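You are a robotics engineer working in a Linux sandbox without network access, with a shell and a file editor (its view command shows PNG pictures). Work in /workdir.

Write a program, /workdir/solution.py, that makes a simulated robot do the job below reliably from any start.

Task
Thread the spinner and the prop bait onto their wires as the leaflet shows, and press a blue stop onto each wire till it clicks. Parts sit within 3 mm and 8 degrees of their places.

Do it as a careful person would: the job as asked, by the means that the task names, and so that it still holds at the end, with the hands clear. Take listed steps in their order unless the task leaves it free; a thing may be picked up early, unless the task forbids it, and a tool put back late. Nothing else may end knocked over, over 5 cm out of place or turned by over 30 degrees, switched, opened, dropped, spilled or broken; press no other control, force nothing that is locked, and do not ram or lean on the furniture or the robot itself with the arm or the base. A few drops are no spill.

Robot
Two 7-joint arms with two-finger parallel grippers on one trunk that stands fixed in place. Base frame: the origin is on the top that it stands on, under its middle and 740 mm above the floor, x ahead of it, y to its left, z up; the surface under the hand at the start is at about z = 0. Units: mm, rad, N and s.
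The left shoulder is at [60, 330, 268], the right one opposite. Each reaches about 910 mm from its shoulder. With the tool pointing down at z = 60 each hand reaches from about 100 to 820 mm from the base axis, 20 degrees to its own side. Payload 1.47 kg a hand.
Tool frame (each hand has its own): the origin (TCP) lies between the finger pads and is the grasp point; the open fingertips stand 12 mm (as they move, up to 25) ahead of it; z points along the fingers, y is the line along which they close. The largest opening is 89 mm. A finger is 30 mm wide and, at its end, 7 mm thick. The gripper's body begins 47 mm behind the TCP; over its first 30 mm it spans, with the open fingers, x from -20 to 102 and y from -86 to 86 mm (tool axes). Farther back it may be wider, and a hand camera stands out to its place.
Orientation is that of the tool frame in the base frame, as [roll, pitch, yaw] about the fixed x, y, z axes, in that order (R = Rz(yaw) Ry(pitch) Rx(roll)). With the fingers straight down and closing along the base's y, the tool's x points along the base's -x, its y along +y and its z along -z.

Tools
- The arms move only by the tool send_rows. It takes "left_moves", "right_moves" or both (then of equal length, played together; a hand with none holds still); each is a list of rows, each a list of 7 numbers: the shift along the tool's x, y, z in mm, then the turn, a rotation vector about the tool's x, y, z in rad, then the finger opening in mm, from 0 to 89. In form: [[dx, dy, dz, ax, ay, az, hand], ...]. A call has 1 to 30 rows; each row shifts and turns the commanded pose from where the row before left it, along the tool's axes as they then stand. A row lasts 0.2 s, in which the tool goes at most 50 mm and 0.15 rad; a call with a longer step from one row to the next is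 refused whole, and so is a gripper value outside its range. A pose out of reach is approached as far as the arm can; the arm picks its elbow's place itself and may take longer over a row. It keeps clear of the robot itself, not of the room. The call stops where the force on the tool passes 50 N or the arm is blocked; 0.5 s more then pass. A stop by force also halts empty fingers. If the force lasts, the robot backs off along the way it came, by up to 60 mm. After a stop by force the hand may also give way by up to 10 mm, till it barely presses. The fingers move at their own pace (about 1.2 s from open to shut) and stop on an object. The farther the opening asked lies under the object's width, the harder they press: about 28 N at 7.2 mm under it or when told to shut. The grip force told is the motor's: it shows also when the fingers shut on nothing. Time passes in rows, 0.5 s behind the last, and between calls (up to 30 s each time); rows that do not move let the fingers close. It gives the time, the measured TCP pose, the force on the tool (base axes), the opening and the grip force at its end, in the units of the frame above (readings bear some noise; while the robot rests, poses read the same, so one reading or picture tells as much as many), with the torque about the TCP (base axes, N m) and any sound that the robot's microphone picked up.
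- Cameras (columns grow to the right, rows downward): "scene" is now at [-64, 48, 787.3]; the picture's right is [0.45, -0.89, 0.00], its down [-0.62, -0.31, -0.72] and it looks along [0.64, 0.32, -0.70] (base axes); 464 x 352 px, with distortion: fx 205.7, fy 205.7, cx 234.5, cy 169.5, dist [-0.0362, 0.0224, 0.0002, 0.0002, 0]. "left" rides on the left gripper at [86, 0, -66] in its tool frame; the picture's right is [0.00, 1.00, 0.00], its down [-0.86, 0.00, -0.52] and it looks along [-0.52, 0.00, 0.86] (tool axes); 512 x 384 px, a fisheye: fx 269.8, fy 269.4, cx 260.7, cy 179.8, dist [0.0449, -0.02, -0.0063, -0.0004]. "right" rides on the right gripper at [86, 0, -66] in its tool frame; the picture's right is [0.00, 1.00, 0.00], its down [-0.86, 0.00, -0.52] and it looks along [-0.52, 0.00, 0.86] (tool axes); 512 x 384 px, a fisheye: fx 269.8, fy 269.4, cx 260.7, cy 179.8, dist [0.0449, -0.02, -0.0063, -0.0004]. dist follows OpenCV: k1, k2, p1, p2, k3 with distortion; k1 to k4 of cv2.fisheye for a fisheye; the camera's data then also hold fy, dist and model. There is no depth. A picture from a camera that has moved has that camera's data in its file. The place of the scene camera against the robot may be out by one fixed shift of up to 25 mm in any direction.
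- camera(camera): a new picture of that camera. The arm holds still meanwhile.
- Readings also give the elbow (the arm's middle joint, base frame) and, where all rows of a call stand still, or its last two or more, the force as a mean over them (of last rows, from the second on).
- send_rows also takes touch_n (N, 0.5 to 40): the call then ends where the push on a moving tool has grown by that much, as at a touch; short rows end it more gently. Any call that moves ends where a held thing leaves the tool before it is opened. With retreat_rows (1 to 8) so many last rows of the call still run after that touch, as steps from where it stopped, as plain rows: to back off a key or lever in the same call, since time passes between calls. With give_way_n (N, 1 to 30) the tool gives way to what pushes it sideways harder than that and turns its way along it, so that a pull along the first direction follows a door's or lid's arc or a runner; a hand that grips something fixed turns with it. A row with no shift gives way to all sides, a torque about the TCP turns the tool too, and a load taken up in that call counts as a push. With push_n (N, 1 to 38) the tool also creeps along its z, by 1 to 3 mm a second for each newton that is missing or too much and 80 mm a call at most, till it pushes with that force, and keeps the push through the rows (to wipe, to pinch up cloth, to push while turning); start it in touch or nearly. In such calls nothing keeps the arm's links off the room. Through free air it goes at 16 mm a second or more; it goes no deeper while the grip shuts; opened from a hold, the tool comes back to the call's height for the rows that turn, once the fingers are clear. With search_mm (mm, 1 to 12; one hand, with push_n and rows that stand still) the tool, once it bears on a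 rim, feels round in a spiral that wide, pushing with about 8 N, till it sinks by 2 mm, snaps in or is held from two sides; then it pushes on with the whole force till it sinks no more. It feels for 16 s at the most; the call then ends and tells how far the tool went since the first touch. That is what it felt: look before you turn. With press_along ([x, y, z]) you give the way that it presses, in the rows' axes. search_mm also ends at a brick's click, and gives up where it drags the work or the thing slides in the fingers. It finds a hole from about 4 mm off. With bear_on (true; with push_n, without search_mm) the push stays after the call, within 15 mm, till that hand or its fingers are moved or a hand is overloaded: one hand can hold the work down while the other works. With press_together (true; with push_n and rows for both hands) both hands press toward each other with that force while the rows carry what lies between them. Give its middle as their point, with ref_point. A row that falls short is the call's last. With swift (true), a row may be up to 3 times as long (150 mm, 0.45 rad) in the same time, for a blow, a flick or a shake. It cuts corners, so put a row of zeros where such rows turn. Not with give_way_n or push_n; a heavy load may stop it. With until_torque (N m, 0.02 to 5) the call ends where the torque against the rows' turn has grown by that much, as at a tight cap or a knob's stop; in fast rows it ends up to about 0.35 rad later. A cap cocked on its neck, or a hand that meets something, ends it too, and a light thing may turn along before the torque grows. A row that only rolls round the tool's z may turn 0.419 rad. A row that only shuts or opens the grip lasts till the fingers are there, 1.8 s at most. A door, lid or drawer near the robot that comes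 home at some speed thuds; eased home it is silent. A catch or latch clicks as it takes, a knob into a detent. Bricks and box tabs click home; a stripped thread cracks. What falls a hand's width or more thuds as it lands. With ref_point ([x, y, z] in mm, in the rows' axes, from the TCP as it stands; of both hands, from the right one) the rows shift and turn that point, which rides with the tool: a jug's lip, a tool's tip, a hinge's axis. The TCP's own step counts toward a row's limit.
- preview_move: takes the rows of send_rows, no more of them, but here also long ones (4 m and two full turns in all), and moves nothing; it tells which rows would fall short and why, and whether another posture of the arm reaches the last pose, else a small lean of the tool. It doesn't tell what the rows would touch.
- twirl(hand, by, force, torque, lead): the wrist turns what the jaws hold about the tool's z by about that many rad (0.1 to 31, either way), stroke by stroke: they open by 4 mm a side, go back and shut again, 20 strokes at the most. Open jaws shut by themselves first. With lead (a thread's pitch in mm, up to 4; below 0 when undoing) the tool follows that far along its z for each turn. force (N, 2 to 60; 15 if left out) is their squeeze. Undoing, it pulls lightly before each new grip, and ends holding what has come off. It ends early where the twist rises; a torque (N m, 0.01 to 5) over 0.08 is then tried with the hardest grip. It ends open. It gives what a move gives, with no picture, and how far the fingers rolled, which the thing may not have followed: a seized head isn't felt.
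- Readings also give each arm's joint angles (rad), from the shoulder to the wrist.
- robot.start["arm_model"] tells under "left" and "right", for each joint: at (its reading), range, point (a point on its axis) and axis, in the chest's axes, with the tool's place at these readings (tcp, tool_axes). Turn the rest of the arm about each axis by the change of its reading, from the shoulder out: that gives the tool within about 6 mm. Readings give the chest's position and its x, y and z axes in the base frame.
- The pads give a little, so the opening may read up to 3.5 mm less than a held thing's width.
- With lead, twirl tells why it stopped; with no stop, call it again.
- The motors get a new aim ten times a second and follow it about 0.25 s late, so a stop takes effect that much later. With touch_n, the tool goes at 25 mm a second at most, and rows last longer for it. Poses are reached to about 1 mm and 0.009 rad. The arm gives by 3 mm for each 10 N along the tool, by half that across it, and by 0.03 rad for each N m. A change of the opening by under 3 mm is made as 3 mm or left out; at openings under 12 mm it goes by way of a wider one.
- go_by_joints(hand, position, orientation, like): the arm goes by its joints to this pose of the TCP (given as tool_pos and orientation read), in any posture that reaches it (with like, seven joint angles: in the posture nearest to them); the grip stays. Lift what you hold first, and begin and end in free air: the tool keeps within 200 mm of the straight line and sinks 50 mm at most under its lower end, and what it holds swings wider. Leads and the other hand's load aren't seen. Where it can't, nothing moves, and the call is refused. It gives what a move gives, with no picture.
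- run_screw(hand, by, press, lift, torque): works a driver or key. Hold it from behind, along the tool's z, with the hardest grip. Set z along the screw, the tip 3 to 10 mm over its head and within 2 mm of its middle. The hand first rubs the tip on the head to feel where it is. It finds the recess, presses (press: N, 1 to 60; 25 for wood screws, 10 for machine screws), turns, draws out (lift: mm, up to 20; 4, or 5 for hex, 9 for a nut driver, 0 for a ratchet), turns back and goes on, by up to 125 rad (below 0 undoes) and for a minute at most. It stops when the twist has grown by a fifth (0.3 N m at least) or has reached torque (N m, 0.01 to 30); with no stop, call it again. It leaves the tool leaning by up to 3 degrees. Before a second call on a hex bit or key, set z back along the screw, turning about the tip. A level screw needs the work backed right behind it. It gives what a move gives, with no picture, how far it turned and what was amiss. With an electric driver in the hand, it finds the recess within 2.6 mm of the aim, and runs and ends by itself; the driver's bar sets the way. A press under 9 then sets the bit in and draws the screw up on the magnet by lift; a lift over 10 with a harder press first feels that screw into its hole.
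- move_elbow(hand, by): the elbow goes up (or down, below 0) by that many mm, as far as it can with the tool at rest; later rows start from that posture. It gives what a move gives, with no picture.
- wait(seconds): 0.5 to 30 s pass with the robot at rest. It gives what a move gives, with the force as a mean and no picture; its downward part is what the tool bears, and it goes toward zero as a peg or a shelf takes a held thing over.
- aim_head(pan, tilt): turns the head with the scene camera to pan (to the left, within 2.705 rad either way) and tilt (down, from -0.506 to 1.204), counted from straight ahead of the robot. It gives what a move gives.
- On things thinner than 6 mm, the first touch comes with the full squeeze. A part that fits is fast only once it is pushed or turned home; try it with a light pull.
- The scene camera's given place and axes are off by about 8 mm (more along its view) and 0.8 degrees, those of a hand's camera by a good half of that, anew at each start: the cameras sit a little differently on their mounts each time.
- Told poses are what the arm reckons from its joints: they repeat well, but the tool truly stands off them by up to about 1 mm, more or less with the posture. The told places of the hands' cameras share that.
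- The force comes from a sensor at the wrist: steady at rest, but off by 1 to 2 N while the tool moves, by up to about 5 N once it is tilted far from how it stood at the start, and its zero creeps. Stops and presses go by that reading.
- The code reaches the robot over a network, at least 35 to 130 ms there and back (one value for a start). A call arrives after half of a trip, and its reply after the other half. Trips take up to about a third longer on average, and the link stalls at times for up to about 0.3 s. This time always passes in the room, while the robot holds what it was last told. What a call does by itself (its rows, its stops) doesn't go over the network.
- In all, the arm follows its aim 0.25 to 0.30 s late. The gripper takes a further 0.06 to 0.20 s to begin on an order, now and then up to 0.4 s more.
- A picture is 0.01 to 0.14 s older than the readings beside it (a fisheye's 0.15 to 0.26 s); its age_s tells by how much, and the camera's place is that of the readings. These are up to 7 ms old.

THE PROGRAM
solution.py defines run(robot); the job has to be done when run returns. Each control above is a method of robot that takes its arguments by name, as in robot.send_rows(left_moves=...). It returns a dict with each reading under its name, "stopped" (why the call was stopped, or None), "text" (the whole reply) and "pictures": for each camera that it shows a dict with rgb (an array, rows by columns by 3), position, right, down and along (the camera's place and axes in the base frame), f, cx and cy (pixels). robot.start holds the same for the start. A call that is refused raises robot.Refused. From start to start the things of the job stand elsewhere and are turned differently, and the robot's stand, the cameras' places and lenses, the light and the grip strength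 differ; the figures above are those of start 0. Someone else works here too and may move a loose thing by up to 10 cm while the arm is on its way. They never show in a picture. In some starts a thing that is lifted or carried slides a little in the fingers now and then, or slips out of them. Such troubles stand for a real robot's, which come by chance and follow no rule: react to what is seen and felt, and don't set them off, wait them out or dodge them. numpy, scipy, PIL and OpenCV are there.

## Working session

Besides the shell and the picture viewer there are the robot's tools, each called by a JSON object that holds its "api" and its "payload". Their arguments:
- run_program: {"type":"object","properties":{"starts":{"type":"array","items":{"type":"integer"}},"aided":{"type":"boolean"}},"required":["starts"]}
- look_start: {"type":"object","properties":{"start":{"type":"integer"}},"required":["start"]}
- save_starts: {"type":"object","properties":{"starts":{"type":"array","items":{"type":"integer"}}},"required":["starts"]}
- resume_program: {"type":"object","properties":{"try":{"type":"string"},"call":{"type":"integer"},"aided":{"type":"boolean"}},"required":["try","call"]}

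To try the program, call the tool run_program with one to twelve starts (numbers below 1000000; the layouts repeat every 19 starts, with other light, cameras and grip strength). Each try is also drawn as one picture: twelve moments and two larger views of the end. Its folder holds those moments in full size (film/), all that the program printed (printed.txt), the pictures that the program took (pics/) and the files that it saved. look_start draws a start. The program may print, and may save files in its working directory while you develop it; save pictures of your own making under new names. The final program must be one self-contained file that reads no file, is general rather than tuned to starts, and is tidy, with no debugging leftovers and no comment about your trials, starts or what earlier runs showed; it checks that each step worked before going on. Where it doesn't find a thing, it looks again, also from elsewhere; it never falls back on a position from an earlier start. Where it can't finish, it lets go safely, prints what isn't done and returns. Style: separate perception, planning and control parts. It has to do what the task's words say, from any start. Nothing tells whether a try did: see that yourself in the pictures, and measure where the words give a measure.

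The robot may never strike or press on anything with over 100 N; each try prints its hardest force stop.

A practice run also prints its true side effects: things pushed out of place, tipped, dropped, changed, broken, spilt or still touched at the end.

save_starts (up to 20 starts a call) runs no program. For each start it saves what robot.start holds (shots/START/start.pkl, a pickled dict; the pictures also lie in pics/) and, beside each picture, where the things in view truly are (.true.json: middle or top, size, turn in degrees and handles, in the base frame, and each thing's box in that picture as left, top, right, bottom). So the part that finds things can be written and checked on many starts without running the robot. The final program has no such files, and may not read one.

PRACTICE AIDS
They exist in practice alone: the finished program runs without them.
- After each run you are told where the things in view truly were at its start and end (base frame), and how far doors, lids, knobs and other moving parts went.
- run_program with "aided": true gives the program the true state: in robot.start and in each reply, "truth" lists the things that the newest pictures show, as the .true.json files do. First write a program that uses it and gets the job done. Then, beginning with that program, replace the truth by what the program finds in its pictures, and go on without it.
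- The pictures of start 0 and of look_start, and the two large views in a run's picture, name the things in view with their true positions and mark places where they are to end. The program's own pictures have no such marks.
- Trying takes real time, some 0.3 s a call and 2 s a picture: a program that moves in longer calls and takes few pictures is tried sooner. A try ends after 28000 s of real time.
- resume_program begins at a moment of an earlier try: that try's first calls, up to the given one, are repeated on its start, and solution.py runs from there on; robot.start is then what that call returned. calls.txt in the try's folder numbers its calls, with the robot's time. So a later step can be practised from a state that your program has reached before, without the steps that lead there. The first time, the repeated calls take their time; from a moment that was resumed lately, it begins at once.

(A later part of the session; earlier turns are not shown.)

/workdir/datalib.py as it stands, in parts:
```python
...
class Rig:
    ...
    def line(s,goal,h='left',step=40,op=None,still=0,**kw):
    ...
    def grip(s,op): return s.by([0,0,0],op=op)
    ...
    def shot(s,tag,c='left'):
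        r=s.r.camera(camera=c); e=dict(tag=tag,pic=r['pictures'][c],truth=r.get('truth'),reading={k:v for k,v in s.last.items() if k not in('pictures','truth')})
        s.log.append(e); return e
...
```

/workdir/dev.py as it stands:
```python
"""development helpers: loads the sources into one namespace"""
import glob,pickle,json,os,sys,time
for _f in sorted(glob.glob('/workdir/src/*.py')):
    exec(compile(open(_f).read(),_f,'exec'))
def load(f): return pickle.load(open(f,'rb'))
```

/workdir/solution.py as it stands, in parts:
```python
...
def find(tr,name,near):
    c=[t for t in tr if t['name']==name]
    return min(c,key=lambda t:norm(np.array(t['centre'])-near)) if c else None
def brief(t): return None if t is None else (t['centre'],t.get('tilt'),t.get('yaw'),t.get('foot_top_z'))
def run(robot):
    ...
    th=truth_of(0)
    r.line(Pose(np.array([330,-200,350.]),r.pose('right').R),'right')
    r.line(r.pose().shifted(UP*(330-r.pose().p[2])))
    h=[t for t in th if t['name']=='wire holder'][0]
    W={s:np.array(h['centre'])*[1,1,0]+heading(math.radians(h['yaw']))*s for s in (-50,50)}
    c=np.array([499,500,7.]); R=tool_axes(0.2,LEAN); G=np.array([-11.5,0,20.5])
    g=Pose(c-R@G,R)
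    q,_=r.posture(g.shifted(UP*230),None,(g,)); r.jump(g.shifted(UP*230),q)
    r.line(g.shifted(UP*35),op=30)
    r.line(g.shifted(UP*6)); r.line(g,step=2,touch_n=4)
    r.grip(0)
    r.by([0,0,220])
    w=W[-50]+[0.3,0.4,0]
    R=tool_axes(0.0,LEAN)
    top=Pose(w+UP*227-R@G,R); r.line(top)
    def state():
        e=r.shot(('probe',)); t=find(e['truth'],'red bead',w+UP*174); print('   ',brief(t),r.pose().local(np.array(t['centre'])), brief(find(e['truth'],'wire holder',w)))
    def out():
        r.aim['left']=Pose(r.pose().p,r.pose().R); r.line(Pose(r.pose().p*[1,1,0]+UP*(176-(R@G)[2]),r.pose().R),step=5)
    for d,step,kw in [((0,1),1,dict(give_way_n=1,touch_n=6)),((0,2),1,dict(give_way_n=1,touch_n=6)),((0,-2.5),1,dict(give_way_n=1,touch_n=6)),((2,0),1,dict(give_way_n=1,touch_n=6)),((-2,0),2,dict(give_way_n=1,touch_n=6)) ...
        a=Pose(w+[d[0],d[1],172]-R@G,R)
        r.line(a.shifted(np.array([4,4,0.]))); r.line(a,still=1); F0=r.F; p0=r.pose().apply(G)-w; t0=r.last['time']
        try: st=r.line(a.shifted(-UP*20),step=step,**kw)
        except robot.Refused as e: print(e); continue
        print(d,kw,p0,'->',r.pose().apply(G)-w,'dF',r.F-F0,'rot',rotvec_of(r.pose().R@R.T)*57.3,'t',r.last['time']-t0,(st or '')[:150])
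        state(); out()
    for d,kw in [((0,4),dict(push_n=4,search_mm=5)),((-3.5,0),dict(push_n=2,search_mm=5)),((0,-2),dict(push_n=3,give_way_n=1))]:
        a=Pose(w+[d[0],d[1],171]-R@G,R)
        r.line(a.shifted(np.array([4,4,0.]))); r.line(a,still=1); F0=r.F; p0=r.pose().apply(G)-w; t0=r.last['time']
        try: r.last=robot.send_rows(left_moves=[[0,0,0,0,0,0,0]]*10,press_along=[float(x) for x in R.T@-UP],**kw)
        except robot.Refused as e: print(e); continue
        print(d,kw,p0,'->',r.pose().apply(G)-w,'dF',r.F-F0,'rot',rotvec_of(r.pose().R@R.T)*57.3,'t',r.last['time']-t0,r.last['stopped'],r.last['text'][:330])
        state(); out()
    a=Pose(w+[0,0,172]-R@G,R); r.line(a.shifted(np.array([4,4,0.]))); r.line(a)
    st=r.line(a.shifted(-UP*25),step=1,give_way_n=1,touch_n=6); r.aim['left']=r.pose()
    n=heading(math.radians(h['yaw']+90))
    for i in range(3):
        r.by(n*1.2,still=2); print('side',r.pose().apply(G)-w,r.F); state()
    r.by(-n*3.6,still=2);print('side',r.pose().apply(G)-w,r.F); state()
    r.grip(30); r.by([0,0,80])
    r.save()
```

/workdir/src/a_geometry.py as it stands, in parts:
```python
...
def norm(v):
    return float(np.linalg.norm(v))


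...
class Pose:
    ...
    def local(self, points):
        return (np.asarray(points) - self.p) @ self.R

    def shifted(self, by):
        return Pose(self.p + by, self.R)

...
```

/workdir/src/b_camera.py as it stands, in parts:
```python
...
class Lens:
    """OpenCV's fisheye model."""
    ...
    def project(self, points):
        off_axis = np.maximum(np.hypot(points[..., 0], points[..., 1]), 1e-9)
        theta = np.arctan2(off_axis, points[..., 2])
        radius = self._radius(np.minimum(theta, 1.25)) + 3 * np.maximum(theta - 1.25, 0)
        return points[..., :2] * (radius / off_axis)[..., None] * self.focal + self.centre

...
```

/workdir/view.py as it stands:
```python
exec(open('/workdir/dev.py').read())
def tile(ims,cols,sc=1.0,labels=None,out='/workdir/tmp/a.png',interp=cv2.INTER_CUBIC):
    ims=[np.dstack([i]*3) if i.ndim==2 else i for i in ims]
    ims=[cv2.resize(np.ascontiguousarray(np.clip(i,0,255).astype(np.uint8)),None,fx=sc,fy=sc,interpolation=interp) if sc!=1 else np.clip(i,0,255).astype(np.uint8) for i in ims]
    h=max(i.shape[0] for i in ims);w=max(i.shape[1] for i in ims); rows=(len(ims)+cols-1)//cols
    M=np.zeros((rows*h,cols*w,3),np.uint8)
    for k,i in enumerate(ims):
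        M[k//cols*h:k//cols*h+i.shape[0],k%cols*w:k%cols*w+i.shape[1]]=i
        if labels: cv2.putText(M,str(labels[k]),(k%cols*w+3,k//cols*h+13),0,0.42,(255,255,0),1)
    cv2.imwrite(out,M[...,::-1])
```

{"api": "run_program", "payload": {"starts": [0], "aided": true}}

```text
start 0: the program ran to its end; ended at 107 s after 67 calls; force stops 0; side effects: none; picture: runs/012_start0/film.png
truly, at the start (base frame, mm): wire holder middle [643.0, 297.0, 88.0], turned -134.0 degrees; lure skirt middle [578.0, 341.0, 21.0], turned -118.0 degrees; bullet weight middle [759.0, 444.0, 26.0], turned -159.0 degrees; red bead middle [488.0, 302.0, 7.0], turned -147.0 degrees; spinner blade middle [731.0, 573.0, 11.0], turned -137.0 degrees; white bead middle [484.0, 129.0, 19.0], turned -80.0 degrees; lure propeller middle [456.0, 230.0, 26.0], turned -137.0 degrees; white bead middle [570.0, 539.0, 7.0], turned -122.0 degrees; striped lure body middle [467.0, 356.0, 24.0], turned -154.0 degrees; red bead middle [499.0, 500.0, 7.0], turned 39.0 degrees; lure head middle [841.0, 439.0, 13.0], turned 175.0 degrees; lure propeller middle [499.0, 184.0, 26.0], turned -137.0 degrees; wire stop middle [578.0, 404.0, 7.0], turned -1.0 degrees; wire stop middle [313.0, 327.0, 7.0], turned 168.0 degrees; blue t-shirt middle [241.0, 24.0, 30.0], its own corners (two of the hem, then the upper outer ends) [[345.0, 79.0, 3.0], [204.0, 67.0, 2.0], [205.0, 47.0, 14.0], [321.0, -2.0, 1.0]], the middle of its top edge [176.0, -1.0, 5.0], 19% lying open; lure parts board middle [478.0, 206.0, 14.0], turned -137.0 degrees
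truly, at the end (base frame, mm): wire holder middle [643.0, 297.0, 88.0], turned -134.0 degrees; lure skirt middle [578.0, 341.0, 21.0], turned -118.0 degrees; bullet weight middle [759.0, 444.0, 26.0], turned -159.0 degrees; red bead middle [488.0, 302.0, 7.0], turned -147.0 degrees; spinner blade middle [731.0, 573.0, 11.0], turned -137.0 degrees; white bead middle [484.0, 129.0, 19.0], turned -80.0 degrees; lure propeller middle [456.0, 230.0, 26.0], turned -137.0 degrees; white bead middle [570.0, 539.0, 7.0], turned -122.0 degrees; striped lure body middle [467.0, 356.0, 24.0], turned -154.0 degrees; red bead middle [447.0, 454.0, 7.0], turned 44.0 degrees; lure head middle [841.0, 439.0, 13.0], turned 175.0 degrees; lure propeller middle [499.0, 184.0, 26.0], turned -137.0 degrees; wire stop middle [578.0, 404.0, 7.0], turned -1.0 degrees; wire stop middle [313.0, 327.0, 7.0], turned 168.0 degrees; leaflet middle [777.0, 163.0, 133.0], turned -135.0 degrees; lure parts board middle [715.0, 505.0, 21.0], turned -132.0 degrees
5.600000000000001 stopped in row 10 (left hand): it sank and bears again, or is held from two sides; the commanded pose is now the measured one time: 63.5
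left_tool_pos: [670.7, 341.0, 176.2]
left_orientation: [-3.117, -0.792, -0.023]
left_force: [0.1, 0.8, 1.1]
left_mean force: [-1.39, 0.93, 2.61]
left_moment: [-0.03, 0.02, 0.08]
left_opening: 0.0
left_grip_force: 22.7
left_joint angles: [-0.099, 0.321, 0.284, 2.035, 1.585, -0.192, -1.543]
left_elbow: [200.9, 329.0, 53
    ([488.0, 302.0, 7.0], 0, -147.0, [0.0, 14.0]) [-248.1    42.92  -11.57] ([643.0, 297.0, 88.0], 0, -134.0, [0.0, 176.0])
(-3.5, 0) {'push_n': 2, 'search_mm': 5} [ -3.12  -0.22 171.07] -> [ -7.11   0.71 160.85] dF [-2.1 -1.3  1.8] rot [ 0.02  0.34 -0.26] t 18.60000000000001 None time: 85.9
left_tool_pos: [664.3, 334.1, 183.4]
left_orientation: [-3.141, -0.797, -0.005]
left_force: [-2.3, -1.5, 1.9]
left_mean force: [-1.91, -0.92, 1.93]
left_moment: [-0.04, 0.08, 0.08]
left_opening: 0.0
left_grip_force: 22.4
left_joint angles: [-0.049, 0.283, 0.236, 2.066, 1.583, -0.169, -1.508]
left_elbow: [191.1, 324.1,
    ([488.0, 302.0, 7.0], 0, -147.0, [0.0, 14.0]) [-249.27   32.98   -2.73] ([643.0, 297.0, 88.0], 0, -134.0, [0.0, 176.0])
(0, -2) {'push_n': 3, 'give_way_n': 1} [  1.41  -1.99 170.24] -> [  1.69  -2.17 164.74] dF [ 1.2 -0.2  3.1] rot [-0.06 -0.41  0.22] t 2.700000000000003 None time: 92.2
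left_tool_pos: [672.8, 331.2, 187.2]
left_orientation: [3.14, -0.81, 0.005]
left_force: [1.4, -0.2, 3.0]
left_mean force: [0.67, -0.2, 1.65]
left_moment: [0.0, 0.03, 0.1]
left_opening: 0.0
left_grip_force: 22.1
left_joint angles: [-0.112, 0.3, 0.312, 2.077, 1.41, -0.202, -1.339]
left_elbow: [195.0, 329.0, 533.0]
right
    ([488.0, 302.0, 7.0], 0, -147.0, [0.0, 14.0]) [-258.03   28.29   -9.66] ([643.0, 297.0, 88.0], 0, -134.0, [0.0, 176.0])
side [  3.    -1.23 163.61] [ 0.  -0.2  0.1]
    ([488.0, 302.0, 7.0], 0, -147.0, [0.0, 14.0]) [-258.17   29.9   -10.41] ([643.0, 297.0, 88.0], 0, -134.0, [0.0, 176.0])
side [  4.3   -1.83 163.91] [ 0.  -0.2  0.2]
    ([488.0, 302.0, 7.0], 0, -147.0, [0.0, 14.0]) [-259.28   29.29  -11.14] ([643.0, 297.0, 88.0], 0, -134.0, [0.0, 176.0])
side [  4.9   -2.83 163.51] [-0.1 -0.3  0. ]
    ([488.0, 302.0, 7.0], 0, -147.0, [0.0, 14.0]) [-259.41   28.29  -11.85] ([643.0, 297.0, 88.0], 0, -134.0, [0.0, 176.0])
side [  2.67  -0.62 164.8 ] [ 0.1 -0.3  0.1]
    ([488.0, 302.0, 7.0], 0, -147.0, [0.0, 14.0]) [-258.86   30.31   -9.13] ([643.0, 297.0, 88.0], 0, -134.0, [0.0, 176.0])
```

```bash
cd /workdir; cat runs/012_start0/printed.txt | cut -c1-700 | head -22
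```

```text
(0, 1) {'give_way_n': 1, 'touch_n': 6} [  0.03   0.97 172.39] -> [  1.14   0.88 165.12] dF [1.3 0.2 0.9] rot [-0.14 -0.3   0.02] t 2.8999999999999986 stopped in row 11 (left hand): the force on the tool changed by as much as was asked; the commanded pose now lies on the row's line, as far along as t
    ([488.0, 302.0, 7.0], 0, -147.0, [0.0, 14.0]) [-257.96   31.78   -8.4 ] ([643.0, 297.0, 88.0], 0, -134.0, [0.0, 176.0])
(0, 2) {'give_way_n': 1, 'touch_n': 6} [ -0.7    1.95 171.81] -> [  1.69   2.52 164.94] dF [ 0.6 -0.2  0.4] rot [-0.06 -0.41  0.11] t 3.1000000000000014 stopped in row 13 (left hand): the force on the tool changed by as much as was asked; the commanded pose now lies on the row's line, as far along as t
    ([488.0, 302.0, 7.0], 0, -147.0, [0.0, 14.0]) [-258.15   33.36   -9.48] ([643.0, 297.0, 88.0], 0, -134.0, [0.0, 176.0])
(0, -2.5) {'give_way_n': 1, 'touch_n': 6} [ -0.07  -2.56 172.39] -> [  1.14  -2.61 165.42] dF [0.5 0.1 0.6] rot [-0.14 -0.3   0.14] t 2.8999999999999986 stopped in row 12 (left hand): the force on the tool changed by as much as was asked; the commanded pose now lies on the row's line, as far along as t
    ([488.0, 302.0, 7.0], 0, -147.0, [0.0, 14.0]) [-258.21   27.91   -8.24] ([643.0, 297.0, 88.0], 0, -134.0, [0.0, 176.0])
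(2, 0) {'give_way_n': 1, 'touch_n': 6} [  1.8    0.29 172.01] -> [  4.45   0.25 162.26] dF [1.3 0.  0.5] rot [-0.22 -0.58  0.05] t 3.5999999999999943 stopped in row 15 (left hand): the force on the tool changed by as much as was asked; the commanded pose now lies on the row's line, as far along as t
    ([488.0, 302.0, 7.0], 0, -147.0, [0.0, 14.0]) [-258.05   30.84  -14.  ] ([643.0, 297.0, 88.0], 0, -134.0, [0.0, 176.0])
(-2, 0) {'give_way_n': 1, 'touch_n': 6} [ -2.52  -0.24 172.27] -> [ -3.57   0.03 163.99] dF [-0.2  0.1  0.5] rot [-0.02 -0.01  0.09] t 2.0 stopped in row 8 (left hand): the force on the tool changed by as much as was asked; the commanded pose now lies on the row's line, as far along as th
    ([488.0, 302.0, 7.0], 0, -147.0, [0.0, 14.0]) [-253.99   31.04   -4.64] ([643.0, 297.0, 88.0], 0, -134.0, [0.0, 176.0])
(0, 2) {'touch_n': 8} [  0.48   2.15 172.37] -> [  2.81   1.83 163.84] dF [ 1.9 -0.3  1.1] rot [-0.02 -0.47  0.09] t 4.0 stopped in row 17 (left hand): the force on the tool changed by as much as was asked; the commanded pose now lies on the row's line, as far along as t
    ([488.0, 302.0, 7.0], 0, -147.0, [0.0, 14.0]) [-258.08   32.83  -11.3 ] ([643.0, 297.0, 88.0], 0, -134.0, [0.0, 176.0])
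(0, 4) {'push_n': 4, 'search_mm': 5} [ -1.72   3.57 170.42] -> [ -0.81   7.99 153.62] dF [0.  0.8 1. ] rot [ 0.99  0.61 -0.31] t 5.600000000000001 stopped in row 10 (left hand): it sank and bears again, or is held from two sides; the commanded pose is now the measured one time: 63.5
left_tool_pos: [670.7, 341.0, 176.2]
left_orientation: [-3.117, -0.792, -0.023]
left_force: [0.1, 0.8, 1.1]
left_mean force: [-1.39, 0.93, 2.61]
left_moment: [-0.03, 0.02, 0.08]
left_opening: 0.0
left_grip_force: 22.7
left_joint angles: [-0.099, 0.321, 0.284, 2.035, 1.585, -0.192, -1.543]
left_elbow: [200.9, 329.0, 53
```

View /workdir/runs/012_start0/film.png

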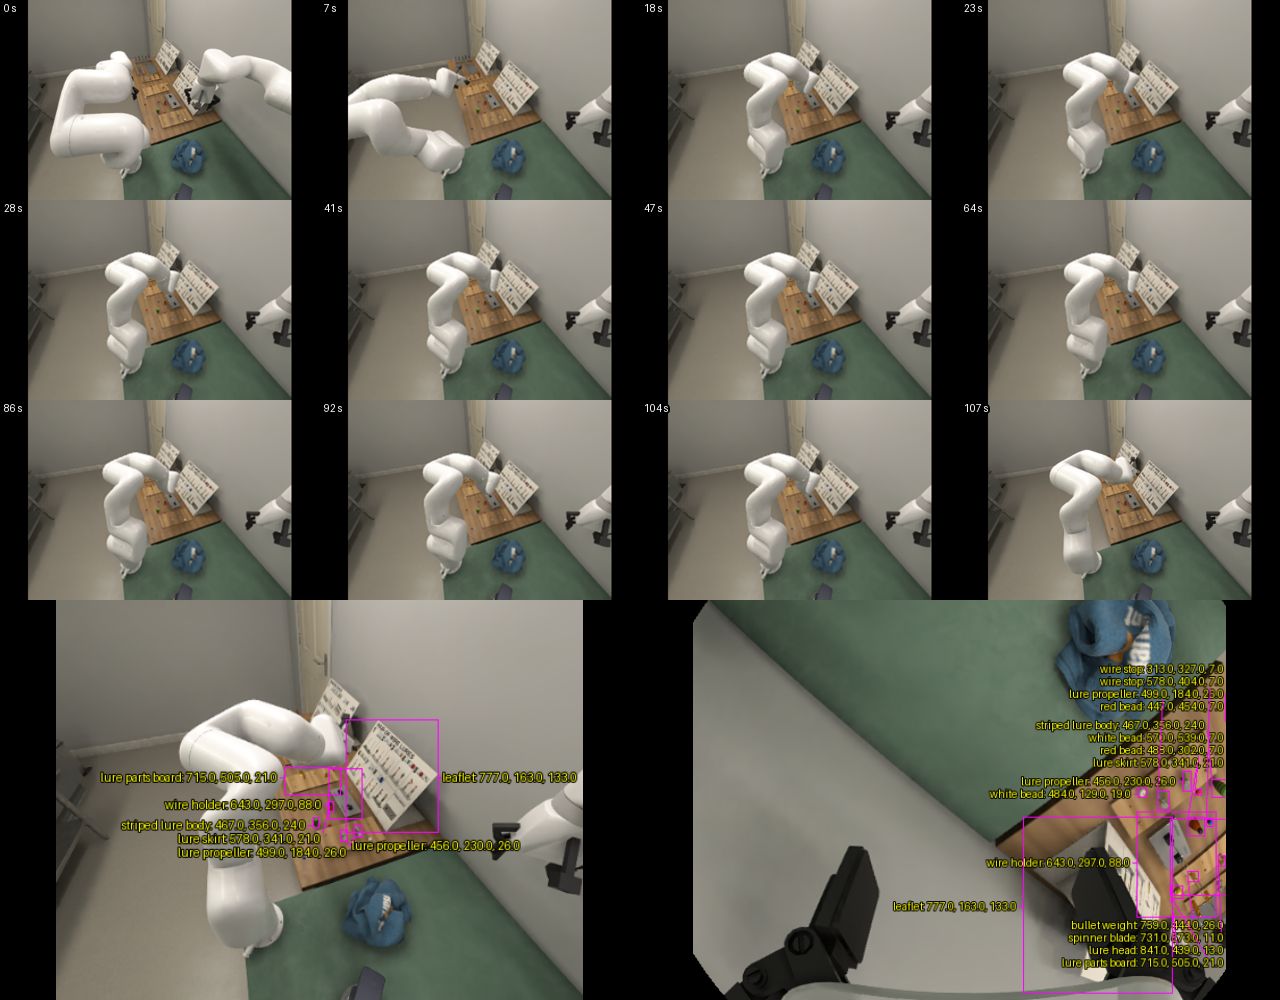

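```bash
cd /workdir; ls runs/012_start0 runs/012_start0/film; head -14 runs/012_start0/calls.txt
```

```text
runs/012_start0:
calls.txt
film
film.png
log.pkl
pics
printed.txt
solution.py

runs/012_start0/film:
00_0s.png
01_7s.png
02_18s.png
03_23s.png
04_28s.png
05_41s.png
06_47s.png
07_64s.png
08_86s.png
09_92s.png
10_104s.png
11_107s.png
1 2.8 s send_rows
2 3.8 s send_rows
3 7.2 s go_by_joints
4 8.8 s send_rows
5 9.7 s send_rows
6 11.0 s send_rows
7 12.4 s send_rows
8 14.3 s send_rows
9 16.4 s send_rows
10 17.6 s send_rows
11 18.6 s send_rows
12 21.5 s send_rows
13 21.6 s camera
14 23.0 s send_rows
```

```bash
cd /workdir; python3 - <<'E'
s=open('solution.py').read()
s=s.replace("""    r.line(g.shifted(UP*35),op=30)
    r.line(g.shifted(UP*6)); r.line(g,step=2,touch_n=4)
    r.grip(0)
""","""    for i in range(3):
        r.line(g.shifted(UP*35),op=30); e=r.shot(('pre',)); t=find(e['truth'],'red bead',c); print(brief(t))
        g=Pose(np.array(t['centre'])-R@G,R)
        r.line(g.shifted(UP*35))
        r.line(g.shifted(UP*6)); r.line(g,step=2,touch_n=4)
        r.grip(0)
        if r.last['left_opening']>10: break
        r.grip(30)
""").replace("r.last['stopped'],r.last['text'][:330])","r.last['stopped'])").replace("(st or '')[:150]","(st or '')[:20]")
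open('solution.py','w').write(s)
E
```

```text
(no output)
```

{"api": "run_program", "payload": {"starts": [0], "aided": true}}

```text
start 0: the program ran to its end; ended at 116 s after 69 calls; force stops 0; side effects: none; picture: runs/013_start0/film.png
truly, at the start (base frame, mm): wire holder middle [643.0, 297.0, 88.0], turned -134.0 degrees; lure skirt middle [578.0, 341.0, 21.0], turned -118.0 degrees; bullet weight middle [759.0, 444.0, 26.0], turned -159.0 degrees; red bead middle [488.0, 302.0, 7.0], turned -147.0 degrees; spinner blade middle [731.0, 573.0, 11.0], turned -137.0 degrees; white bead middle [484.0, 129.0, 19.0], turned -80.0 degrees; lure propeller middle [456.0, 230.0, 26.0], turned -137.0 degrees; white bead middle [570.0, 539.0, 7.0], turned -122.0 degrees; striped lure body middle [467.0, 356.0, 24.0], turned -154.0 degrees; red bead middle [499.0, 500.0, 7.0], turned 39.0 degrees; lure head middle [841.0, 439.0, 13.0], turned 175.0 degrees; lure propeller middle [499.0, 184.0, 26.0], turned -137.0 degrees; wire stop middle [578.0, 404.0, 7.0], turned -1.0 degrees; wire stop middle [313.0, 327.0, 7.0], turned 168.0 degrees; blue t-shirt middle [241.0, 24.0, 30.0], its own corners (two of the hem, then the upper outer ends) [[345.0, 79.0, 3.0], [204.0, 67.0, 2.0], [205.0, 47.0, 14.0], [321.0, -2.0, 1.0]], the middle of its top edge [176.0, -1.0, 5.0], 19% lying open; lure parts board middle [478.0, 206.0, 14.0], turned -137.0 degrees
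truly, at the end (base frame, mm): wire holder middle [643.0, 297.0, 88.0], turned -134.0 degrees; lure skirt middle [578.0, 341.0, 21.0], turned -118.0 degrees; bullet weight middle [759.0, 444.0, 26.0], turned -159.0 degrees; red bead middle [488.0, 302.0, 7.0], turned -147.0 degrees; spinner blade middle [731.0, 573.0, 11.0], turned -137.0 degrees; white bead middle [484.0, 129.0, 19.0], turned -80.0 degrees; lure propeller middle [456.0, 230.0, 26.0], turned -137.0 degrees; white bead middle [570.0, 539.0, 7.0], turned -122.0 degrees; striped lure body middle [467.0, 356.0, 24.0], turned -154.0 degrees; red bead middle [678.0, 333.0, 47.0], turned 9.0 degrees; lure head middle [841.0, 439.0, 13.0], turned 175.0 degrees; lure propeller middle [499.0, 184.0, 26.0], turned -137.0 degrees; wire stop middle [578.0, 404.0, 7.0], turned -1.0 degrees; wire stop middle [313.0, 327.0, 7.0], turned 168.0 degrees; leaflet middle [777.0, 163.0, 133.0], turned -135.0 degrees; lure parts board middle [715.0, 505.0, 21.0], turned -132.0 degrees
pped in row 10 (l
    ([678.0, 332.0, 167.0], 0, 28.0, [160.0, 174.0]) [-10.25   0.96  19.91] ([643.0, 297.0, 88.0], 0, -134.0, [0.0, 176.0])
(2, 0) {'give_way_n': 1, 'touch_n': 6} [  2.53  -0.9  173.09] -> [  2.45  -1.05 168.2 ] dF [-0.6  0.2  1.4] rot [-0.22 -0.07 -0.  ] t 2.6999999999999957 stopped in row 11 (l
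    ([680.0, 332.0, 168.0], 0, 28.0, [161.0, 176.0]) [-11.98   0.31  20.29] ([643.0, 297.0, 88.0], 0, -134.0, [0.0, 176.0])
(-2, 0) {'give_way_n': 1, 'touch_n': 6} [ -2.07  -0.15 171.59] -> [ -1.16  -0.08 151.42] dF [ 0.5 -0.2 -0.2] rot [-0.02 -0.3  -0.02] t 2.700000000000003 
    ([677.0, 333.0, 152.0], 0, 28.0, [145.0, 159.0]) [-11.     0.29  20.19] ([643.0, 297.0, 88.0], 0, -134.0, [0.0, 176.0])
(0, 2) {'touch_n': 8} [  0.02   1.86 171.82] -> [ -0.5    0.62 165.31] dF [-0.5 -0.7 -0.2] rot [-0.22 -0.18 -0.23] t 3.0 stopped in row 12 (l
    ([678.0, 334.0, 166.0], 0, 28.0, [159.0, 173.0]) [-10.67  -0.01  20.36] ([643.0, 297.0, 88.0], 0, -134.0, [0.0, 176.0])
(0, 4) {'push_n': 4, 'search_mm': 5} [  0.73   5.75 172.09] -> [ 3.97  5.91 98.8 ] dF [ 0.  -0.3  0. ] rot [ 0.42 -0.12  1.75] t 12.299999999999997 None
    ([682.0, 339.0, 99.0], 0, 30.0, [92.0, 106.0]) [-11.36   0.27  20.36] ([643.0, 297.0, 88.0], 0, -134.0, [0.0, 176.0])
(-3.5, 0) {'push_n': 2, 'search_mm': 5} [ -2.57  -0.62 171.29] -> [ -0.27   0.28 122.19] dF [ 0.   0.1 -0.1] rot [-0.14 -0.01  0.02] t 10.900000000000006 None
    ([678.0, 333.0, 123.0], 0, 28.0, [116.0, 130.0]) [-10.75   0.65  20.11] ([643.0, 297.0, 88.0], 0, -134.0, [0.0, 176.0])
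(0, -2) {'push_n': 3, 'give_way_n': 1} [ -0.47  -1.81 170.69] -> [ -0.82  -0.48 163.67] dF [ 1.4  1.5 -0.5] rot [-0.06  0.11  0.11] t 2.6000000000000085 None
    ([677.0, 333.0, 164.0], 0, 28.0, [157.0, 171.0]) [-11.42  -0.11  20.12] ([643.0, 297.0, 88.0], 0, -133.0, [0.0, 176.0])
side [ -0.16  -0.57 147.72] [-1.   2.   0.5]
    ([678.0, 333.0, 148.0], 0, 28.0, [141.0, 155.0]) [-11.21  -0.2   20.4 ] ([643.0, 297.0, 88.0], 0, -133.0, [0.0, 176.0])
side [  0.5   -0.78 147.61] [-3.2  1.8  1.5]
    ([678.0, 332.0, 148.0], 0, 28.0, [141.0, 155.0]) [-11.58   0.59  19.85] ([643.0, 297.0, 88.0], 0, -133.0, [0.0, 176.0])
side [  1.4   -1.64 147.81] [-3.1  2.2  1.5]
    ([679.0, 331.0, 148.0], 0, 28.0, [141.0, 155.0]) [-11.66   0.73  20.05] ([644.0, 296.0, 88.0], 1, -133.0, [0.0, 177.0])
side [ -0.16  -0.13 147.82] [-0.8  0.7 -0.5]
    ([678.0, 333.0, 149.0], 0, 28.0, [142.0, 156.0]) [-10.56   0.24  19.78] ([643.0, 297.0, 88.0], 0, -134.0, [0.0, 176.0])
```

```bash
cd /workdir; cat runs/013_start0/printed.txt | cut -c1-300 | head -14
```

```text
([499.0, 500.0, 7.0], 0, 39.0, [0.0, 14.0])
(0, 1) {'give_way_n': 1, 'touch_n': 6} [ -0.42   1.15 172.17] -> [ -0.22   0.45 152.57] dF [-0.1 -0.3  0. ] rot [ 0.06  0.11 -0.05] t 4.700000000000003 
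    ([678.0, 333.0, 153.0], 0, 28.0, [146.0, 160.0]) [-11.07   0.82  20.34] ([643.0, 297.0, 88.0], 0, -134.0, [0.0, 176.0])
(0, 2) {'give_way_n': 1, 'touch_n': 6} [ -0.03   2.51 171.8 ] -> [ -0.13  -0.29 152.  ] dF [0.  0.1 0. ] rot [-0.02 -0.12 -0.14] t 4.599999999999998 
    ([678.0, 333.0, 152.0], 0, 28.0, [145.0, 159.0]) [-11.44   0.07  20.57] ([643.0, 297.0, 88.0], 0, -134.0, [0.0, 176.0])
(0, -2.5) {'give_way_n': 1, 'touch_n': 6} [ -0.57  -2.57 171.69] -> [ -0.47  -0.41 165.69] dF [-0.7  1.6 -0.7] rot [-0.14 -0.01  0.08] t 2.6000000000000014 stopped in row 10 (l
    ([678.0, 332.0, 167.0], 0, 28.0, [160.0, 174.0]) [-10.25   0.96  19.91] ([643.0, 297.0, 88.0], 0, -134.0, [0.0, 176.0])
(2, 0) {'give_way_n': 1, 'touch_n': 6} [  2.53  -0.9  173.09] -> [  2.45  -1.05 168.2 ] dF [-0.6  0.2  1.4] rot [-0.22 -0.07 -0.  ] t 2.6999999999999957 stopped in row 11 (l
    ([680.0, 332.0, 168.0], 0, 28.0, [161.0, 176.0]) [-11.98   0.31  20.29] ([643.0, 297.0, 88.0], 0, -134.0, [0.0, 176.0])
(-2, 0) {'give_way_n': 1, 'touch_n': 6} [ -2.07  -0.15 171.59] -> [ -1.16  -0.08 151.42] dF [ 0.5 -0.2 -0.2] rot [-0.02 -0.3  -0.02] t 2.700000000000003 
    ([677.0, 333.0, 152.0], 0, 28.0, [145.0, 159.0]) [-11.     0.29  20.19] ([643.0, 297.0, 88.0], 0, -134.0, [0.0, 176.0])
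(0, 2) {'touch_n': 8} [  0.02   1.86 171.82] -> [ -0.5    0.62 165.31] dF [-0.5 -0.7 -0.2] rot [-0.22 -0.18 -0.23] t 3.0 stopped in row 12 (l
    ([678.0, 334.0, 166.0], 0, 28.0, [159.0, 173.0]) [-10.67  -0.01  20.36] ([643.0, 297.0, 88.0], 0, -134.0, [0.0, 176.0])
(0, 4) {'push_n': 4, 'search_mm': 5} [  0.73   5.75 172.09] -> [ 3.97  5.91 98.8 ] dF [ 0.  -0.3  0. ] rot [ 0.42 -0.12  1.75] t 12.299999999999997 None
```

```bash
cd /workdir; cat > tmp/v4.py <<'E'
exec(open('/workdir/view.py').read())
ims=[]
for s in (0,12):
    L=load(f'runs/010_start{s}/log.pkl')
    for e in L[:4]:
        ims.append((e['pic']['rgb'][170:384,60:460]/255.)**0.6*255); print(e['reading']['left_opening'])
tile([ims[0],ims[1],ims[2],ims[3],ims[4],ims[6]],2,2)
E
python3 tmp/v4.py
```

```text
88.7
54.8
24.9
0.0
88.8
54.8
24.8
0.0
```

View /workdir/tmp/a.png

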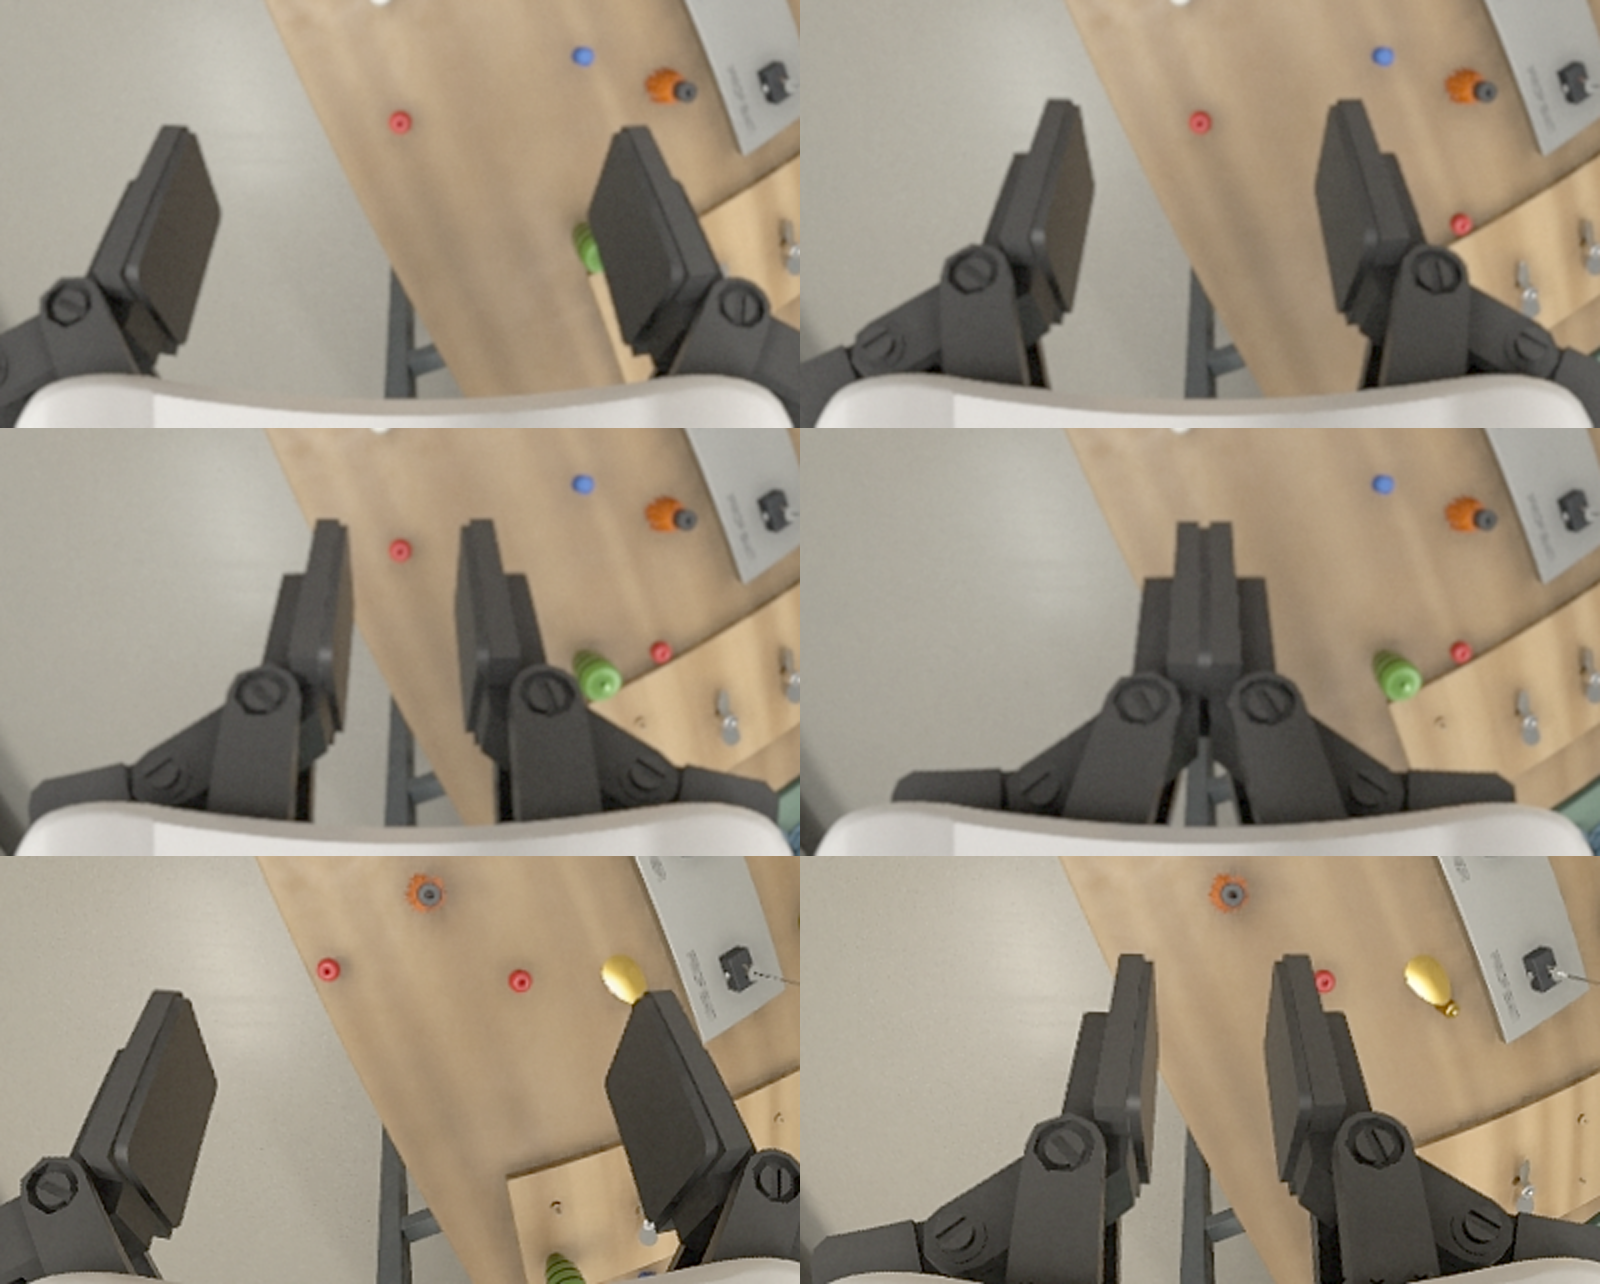

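```bash
cd /workdir; cat > dset.py <<'E'
exec(open('/workdir/view.py').read())
np.set_printoptions(precision=3,suppress=True,linewidth=200)
RUNS={6:'runs/009_start6',15:'runs/009_start15',**{s:f'runs/010_start{s}' for s in (0,3,5,7,12,14,18,21)}}
def logof(s): return load('/workdir/'+RUNS[s]+'/log.pkl')
def cam(p): return Lens(np.array([p['f'],p['fy']]),np.array([p['cx'],p['cy']]),np.array(p['dist'])),Pose(np.array(p['position']),np.column_stack([p['right'],p['down'],p['along']]))
E
cat > tmp/c1.py <<'E'
exec(open('/workdir/dset.py').read())
for s in RUNS:
    L=logof(s); W=[];B=[];F=[]
    for e in L:
        im=e['pic']['rgb'].astype(float)
        palm=np.median(im[378:384,150:370].reshape(-1,3),0); W.append(palm)
        a=np.log((im+4)/(im[...,1:2]+4))-np.log((palm+4)/(palm[1]+4))
        m=(a[...,0]>0.12)&(a[...,0]<0.5)&(a[...,2]<-0.15)&(a[...,2]>-0.7)&(im[...,1]>40)
        B.append(np.median(im[m],0))
        F.append(np.median(im[335:355,215:235].reshape(-1,3),0))
    W,B,F=map(np.array,(W,B,F)); ch=lambda X:np.log(X[:,[0,2]]/X[:,1:2])
    print(s,'palm G',np.percentile(W[:,1],[0,50,100]),'ch',ch(W).mean(0),ch(W).std(0),'| wood G',np.percentile(B[:,1],[0,50,100]),'ch',ch(B).mean(0),ch(B).std(0),'diff',ch(B).mean(0)-ch(W).mean(0),'fing',ch(F[3:11]).mean(0),F[3:11,1].mean())
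E
python3 tmp/c1.py
cat > tmp/v5.py <<'E'
exec(open('/workdir/dset.py').read())
ims=[];lab=[]
for kind in sys.argv[1:]:
  for s in RUNS:
    L=logof(s); n=0
    for e in L:
      if e['tag'][0]=='near' and e['tag'][1]==kind:
        l,P=cam(e['pic']); uv=l.project(P.local(np.array(e['tag'][2])))
        t=[t for t in e['truth'] if t['name']==kind]; t=min(t,key=lambda t:norm(np.array(t['centre'])-e['tag'][2]))
        ims.append(cv2.getRectSubPix(e['pic']['rgb'],(90,90),tuple(float(x) for x in uv))); lab.append(f"{s} t{t.get('tilt')} {t['foot_top_z']}")
tile(ims,8,2.2,lab)
E
python3 tmp/v5.py 'spinner blade' 'bullet weight' 'lure propeller' 'lure skirt'
```

```text
6 palm G [13.  53.  90.5] ch [ 0.238 -0.283] [0.096 0.111] | wood G [nan nan nan] ch [nan nan] [nan nan] diff [nan nan] fing [ 0.125 -0.11 ] 22.625
15 palm G [ 18.  60. 118.] ch [ 0.46  -0.495] [0.088 0.123] | wood G [ 46.  58. 114.] ch [ 0.631 -0.832] [0.097 0.214] diff [ 0.171 -0.337] fing [ 0.394 -0.354] 31.125
0 palm G [157. 187. 216.] ch [ 0.019 -0.04 ] [0.005 0.006] | wood G [ 97. 112. 128.] ch [ 0.234 -0.36 ] [0.009 0.013] diff [ 0.216 -0.32 ] fing [ 0.032 -0.081] 32.25
3 palm G [154. 176. 228.] ch [ 0.045 -0.059] [0.005 0.005] | wood G [ 88. 109. 125.] ch [ 0.271 -0.38 ] [0.009 0.017] diff [ 0.226 -0.322] fing [ 0.079 -0.115] 28.75
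5 palm G [152. 185. 209.] ch [ 0.014 -0.032] [0.005 0.008] | wood G [ 78. 103. 120.] ch [ 0.235 -0.36 ] [0.008 0.013] diff [ 0.221 -0.328] fing [ 0.038 -0.08 ] 29.25
7 palm G [150. 172. 199.] ch [ 0.064 -0.059] [0.009 0.009] | wood G [ 95. 111. 122.] ch [ 0.273 -0.375] [0.008 0.013] diff [ 0.209 -0.316] fing [ 0.094 -0.117] 31.1875
12 palm G [ 22.  71. 141.] ch [ 0.162 -0.284] [0.1   0.121] | wood G [ 45.  76. 129.] ch [ 0.354 -0.647] [0.114 0.244] diff [ 0.191 -0.363] fing [ 0.049 -0.128] 37.375
14 palm G [140. 166. 191.] ch [-0.04   0.012] [0.007 0.008] | wood G [ 86. 102. 116.] ch [ 0.178 -0.293] [0.005 0.012] diff [ 0.218 -0.305] fing [-0.045 -0.009] 30.25
18 palm G [129. 151. 175.] ch [ 0.063 -0.106] [0.018 0.018] | wood G [108. 134. 147.] ch [ 0.227 -0.367] [0.01  0.015] diff [ 0.164 -0.261] fing [ 0.032 -0.075] 42.375
21 palm G [176. 207. 242.] ch [-0.018  0.016] [0.004 0.004] | wood G [101. 117. 140.] ch [ 0.203 -0.298] [0.008 0.013] diff [ 0.221 -0.315] fing [-0.004 -0.012] 26.75
numpy/_core/fromnumeric.py:3860: RuntimeWarning: Mean of empty slice.
  return _methods._mean(a, axis=axis, dtype=dtype,
numpy/_core/_methods.py:136: RuntimeWarning: invalid value encountered in divide
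  ret = um.true_divide(
```

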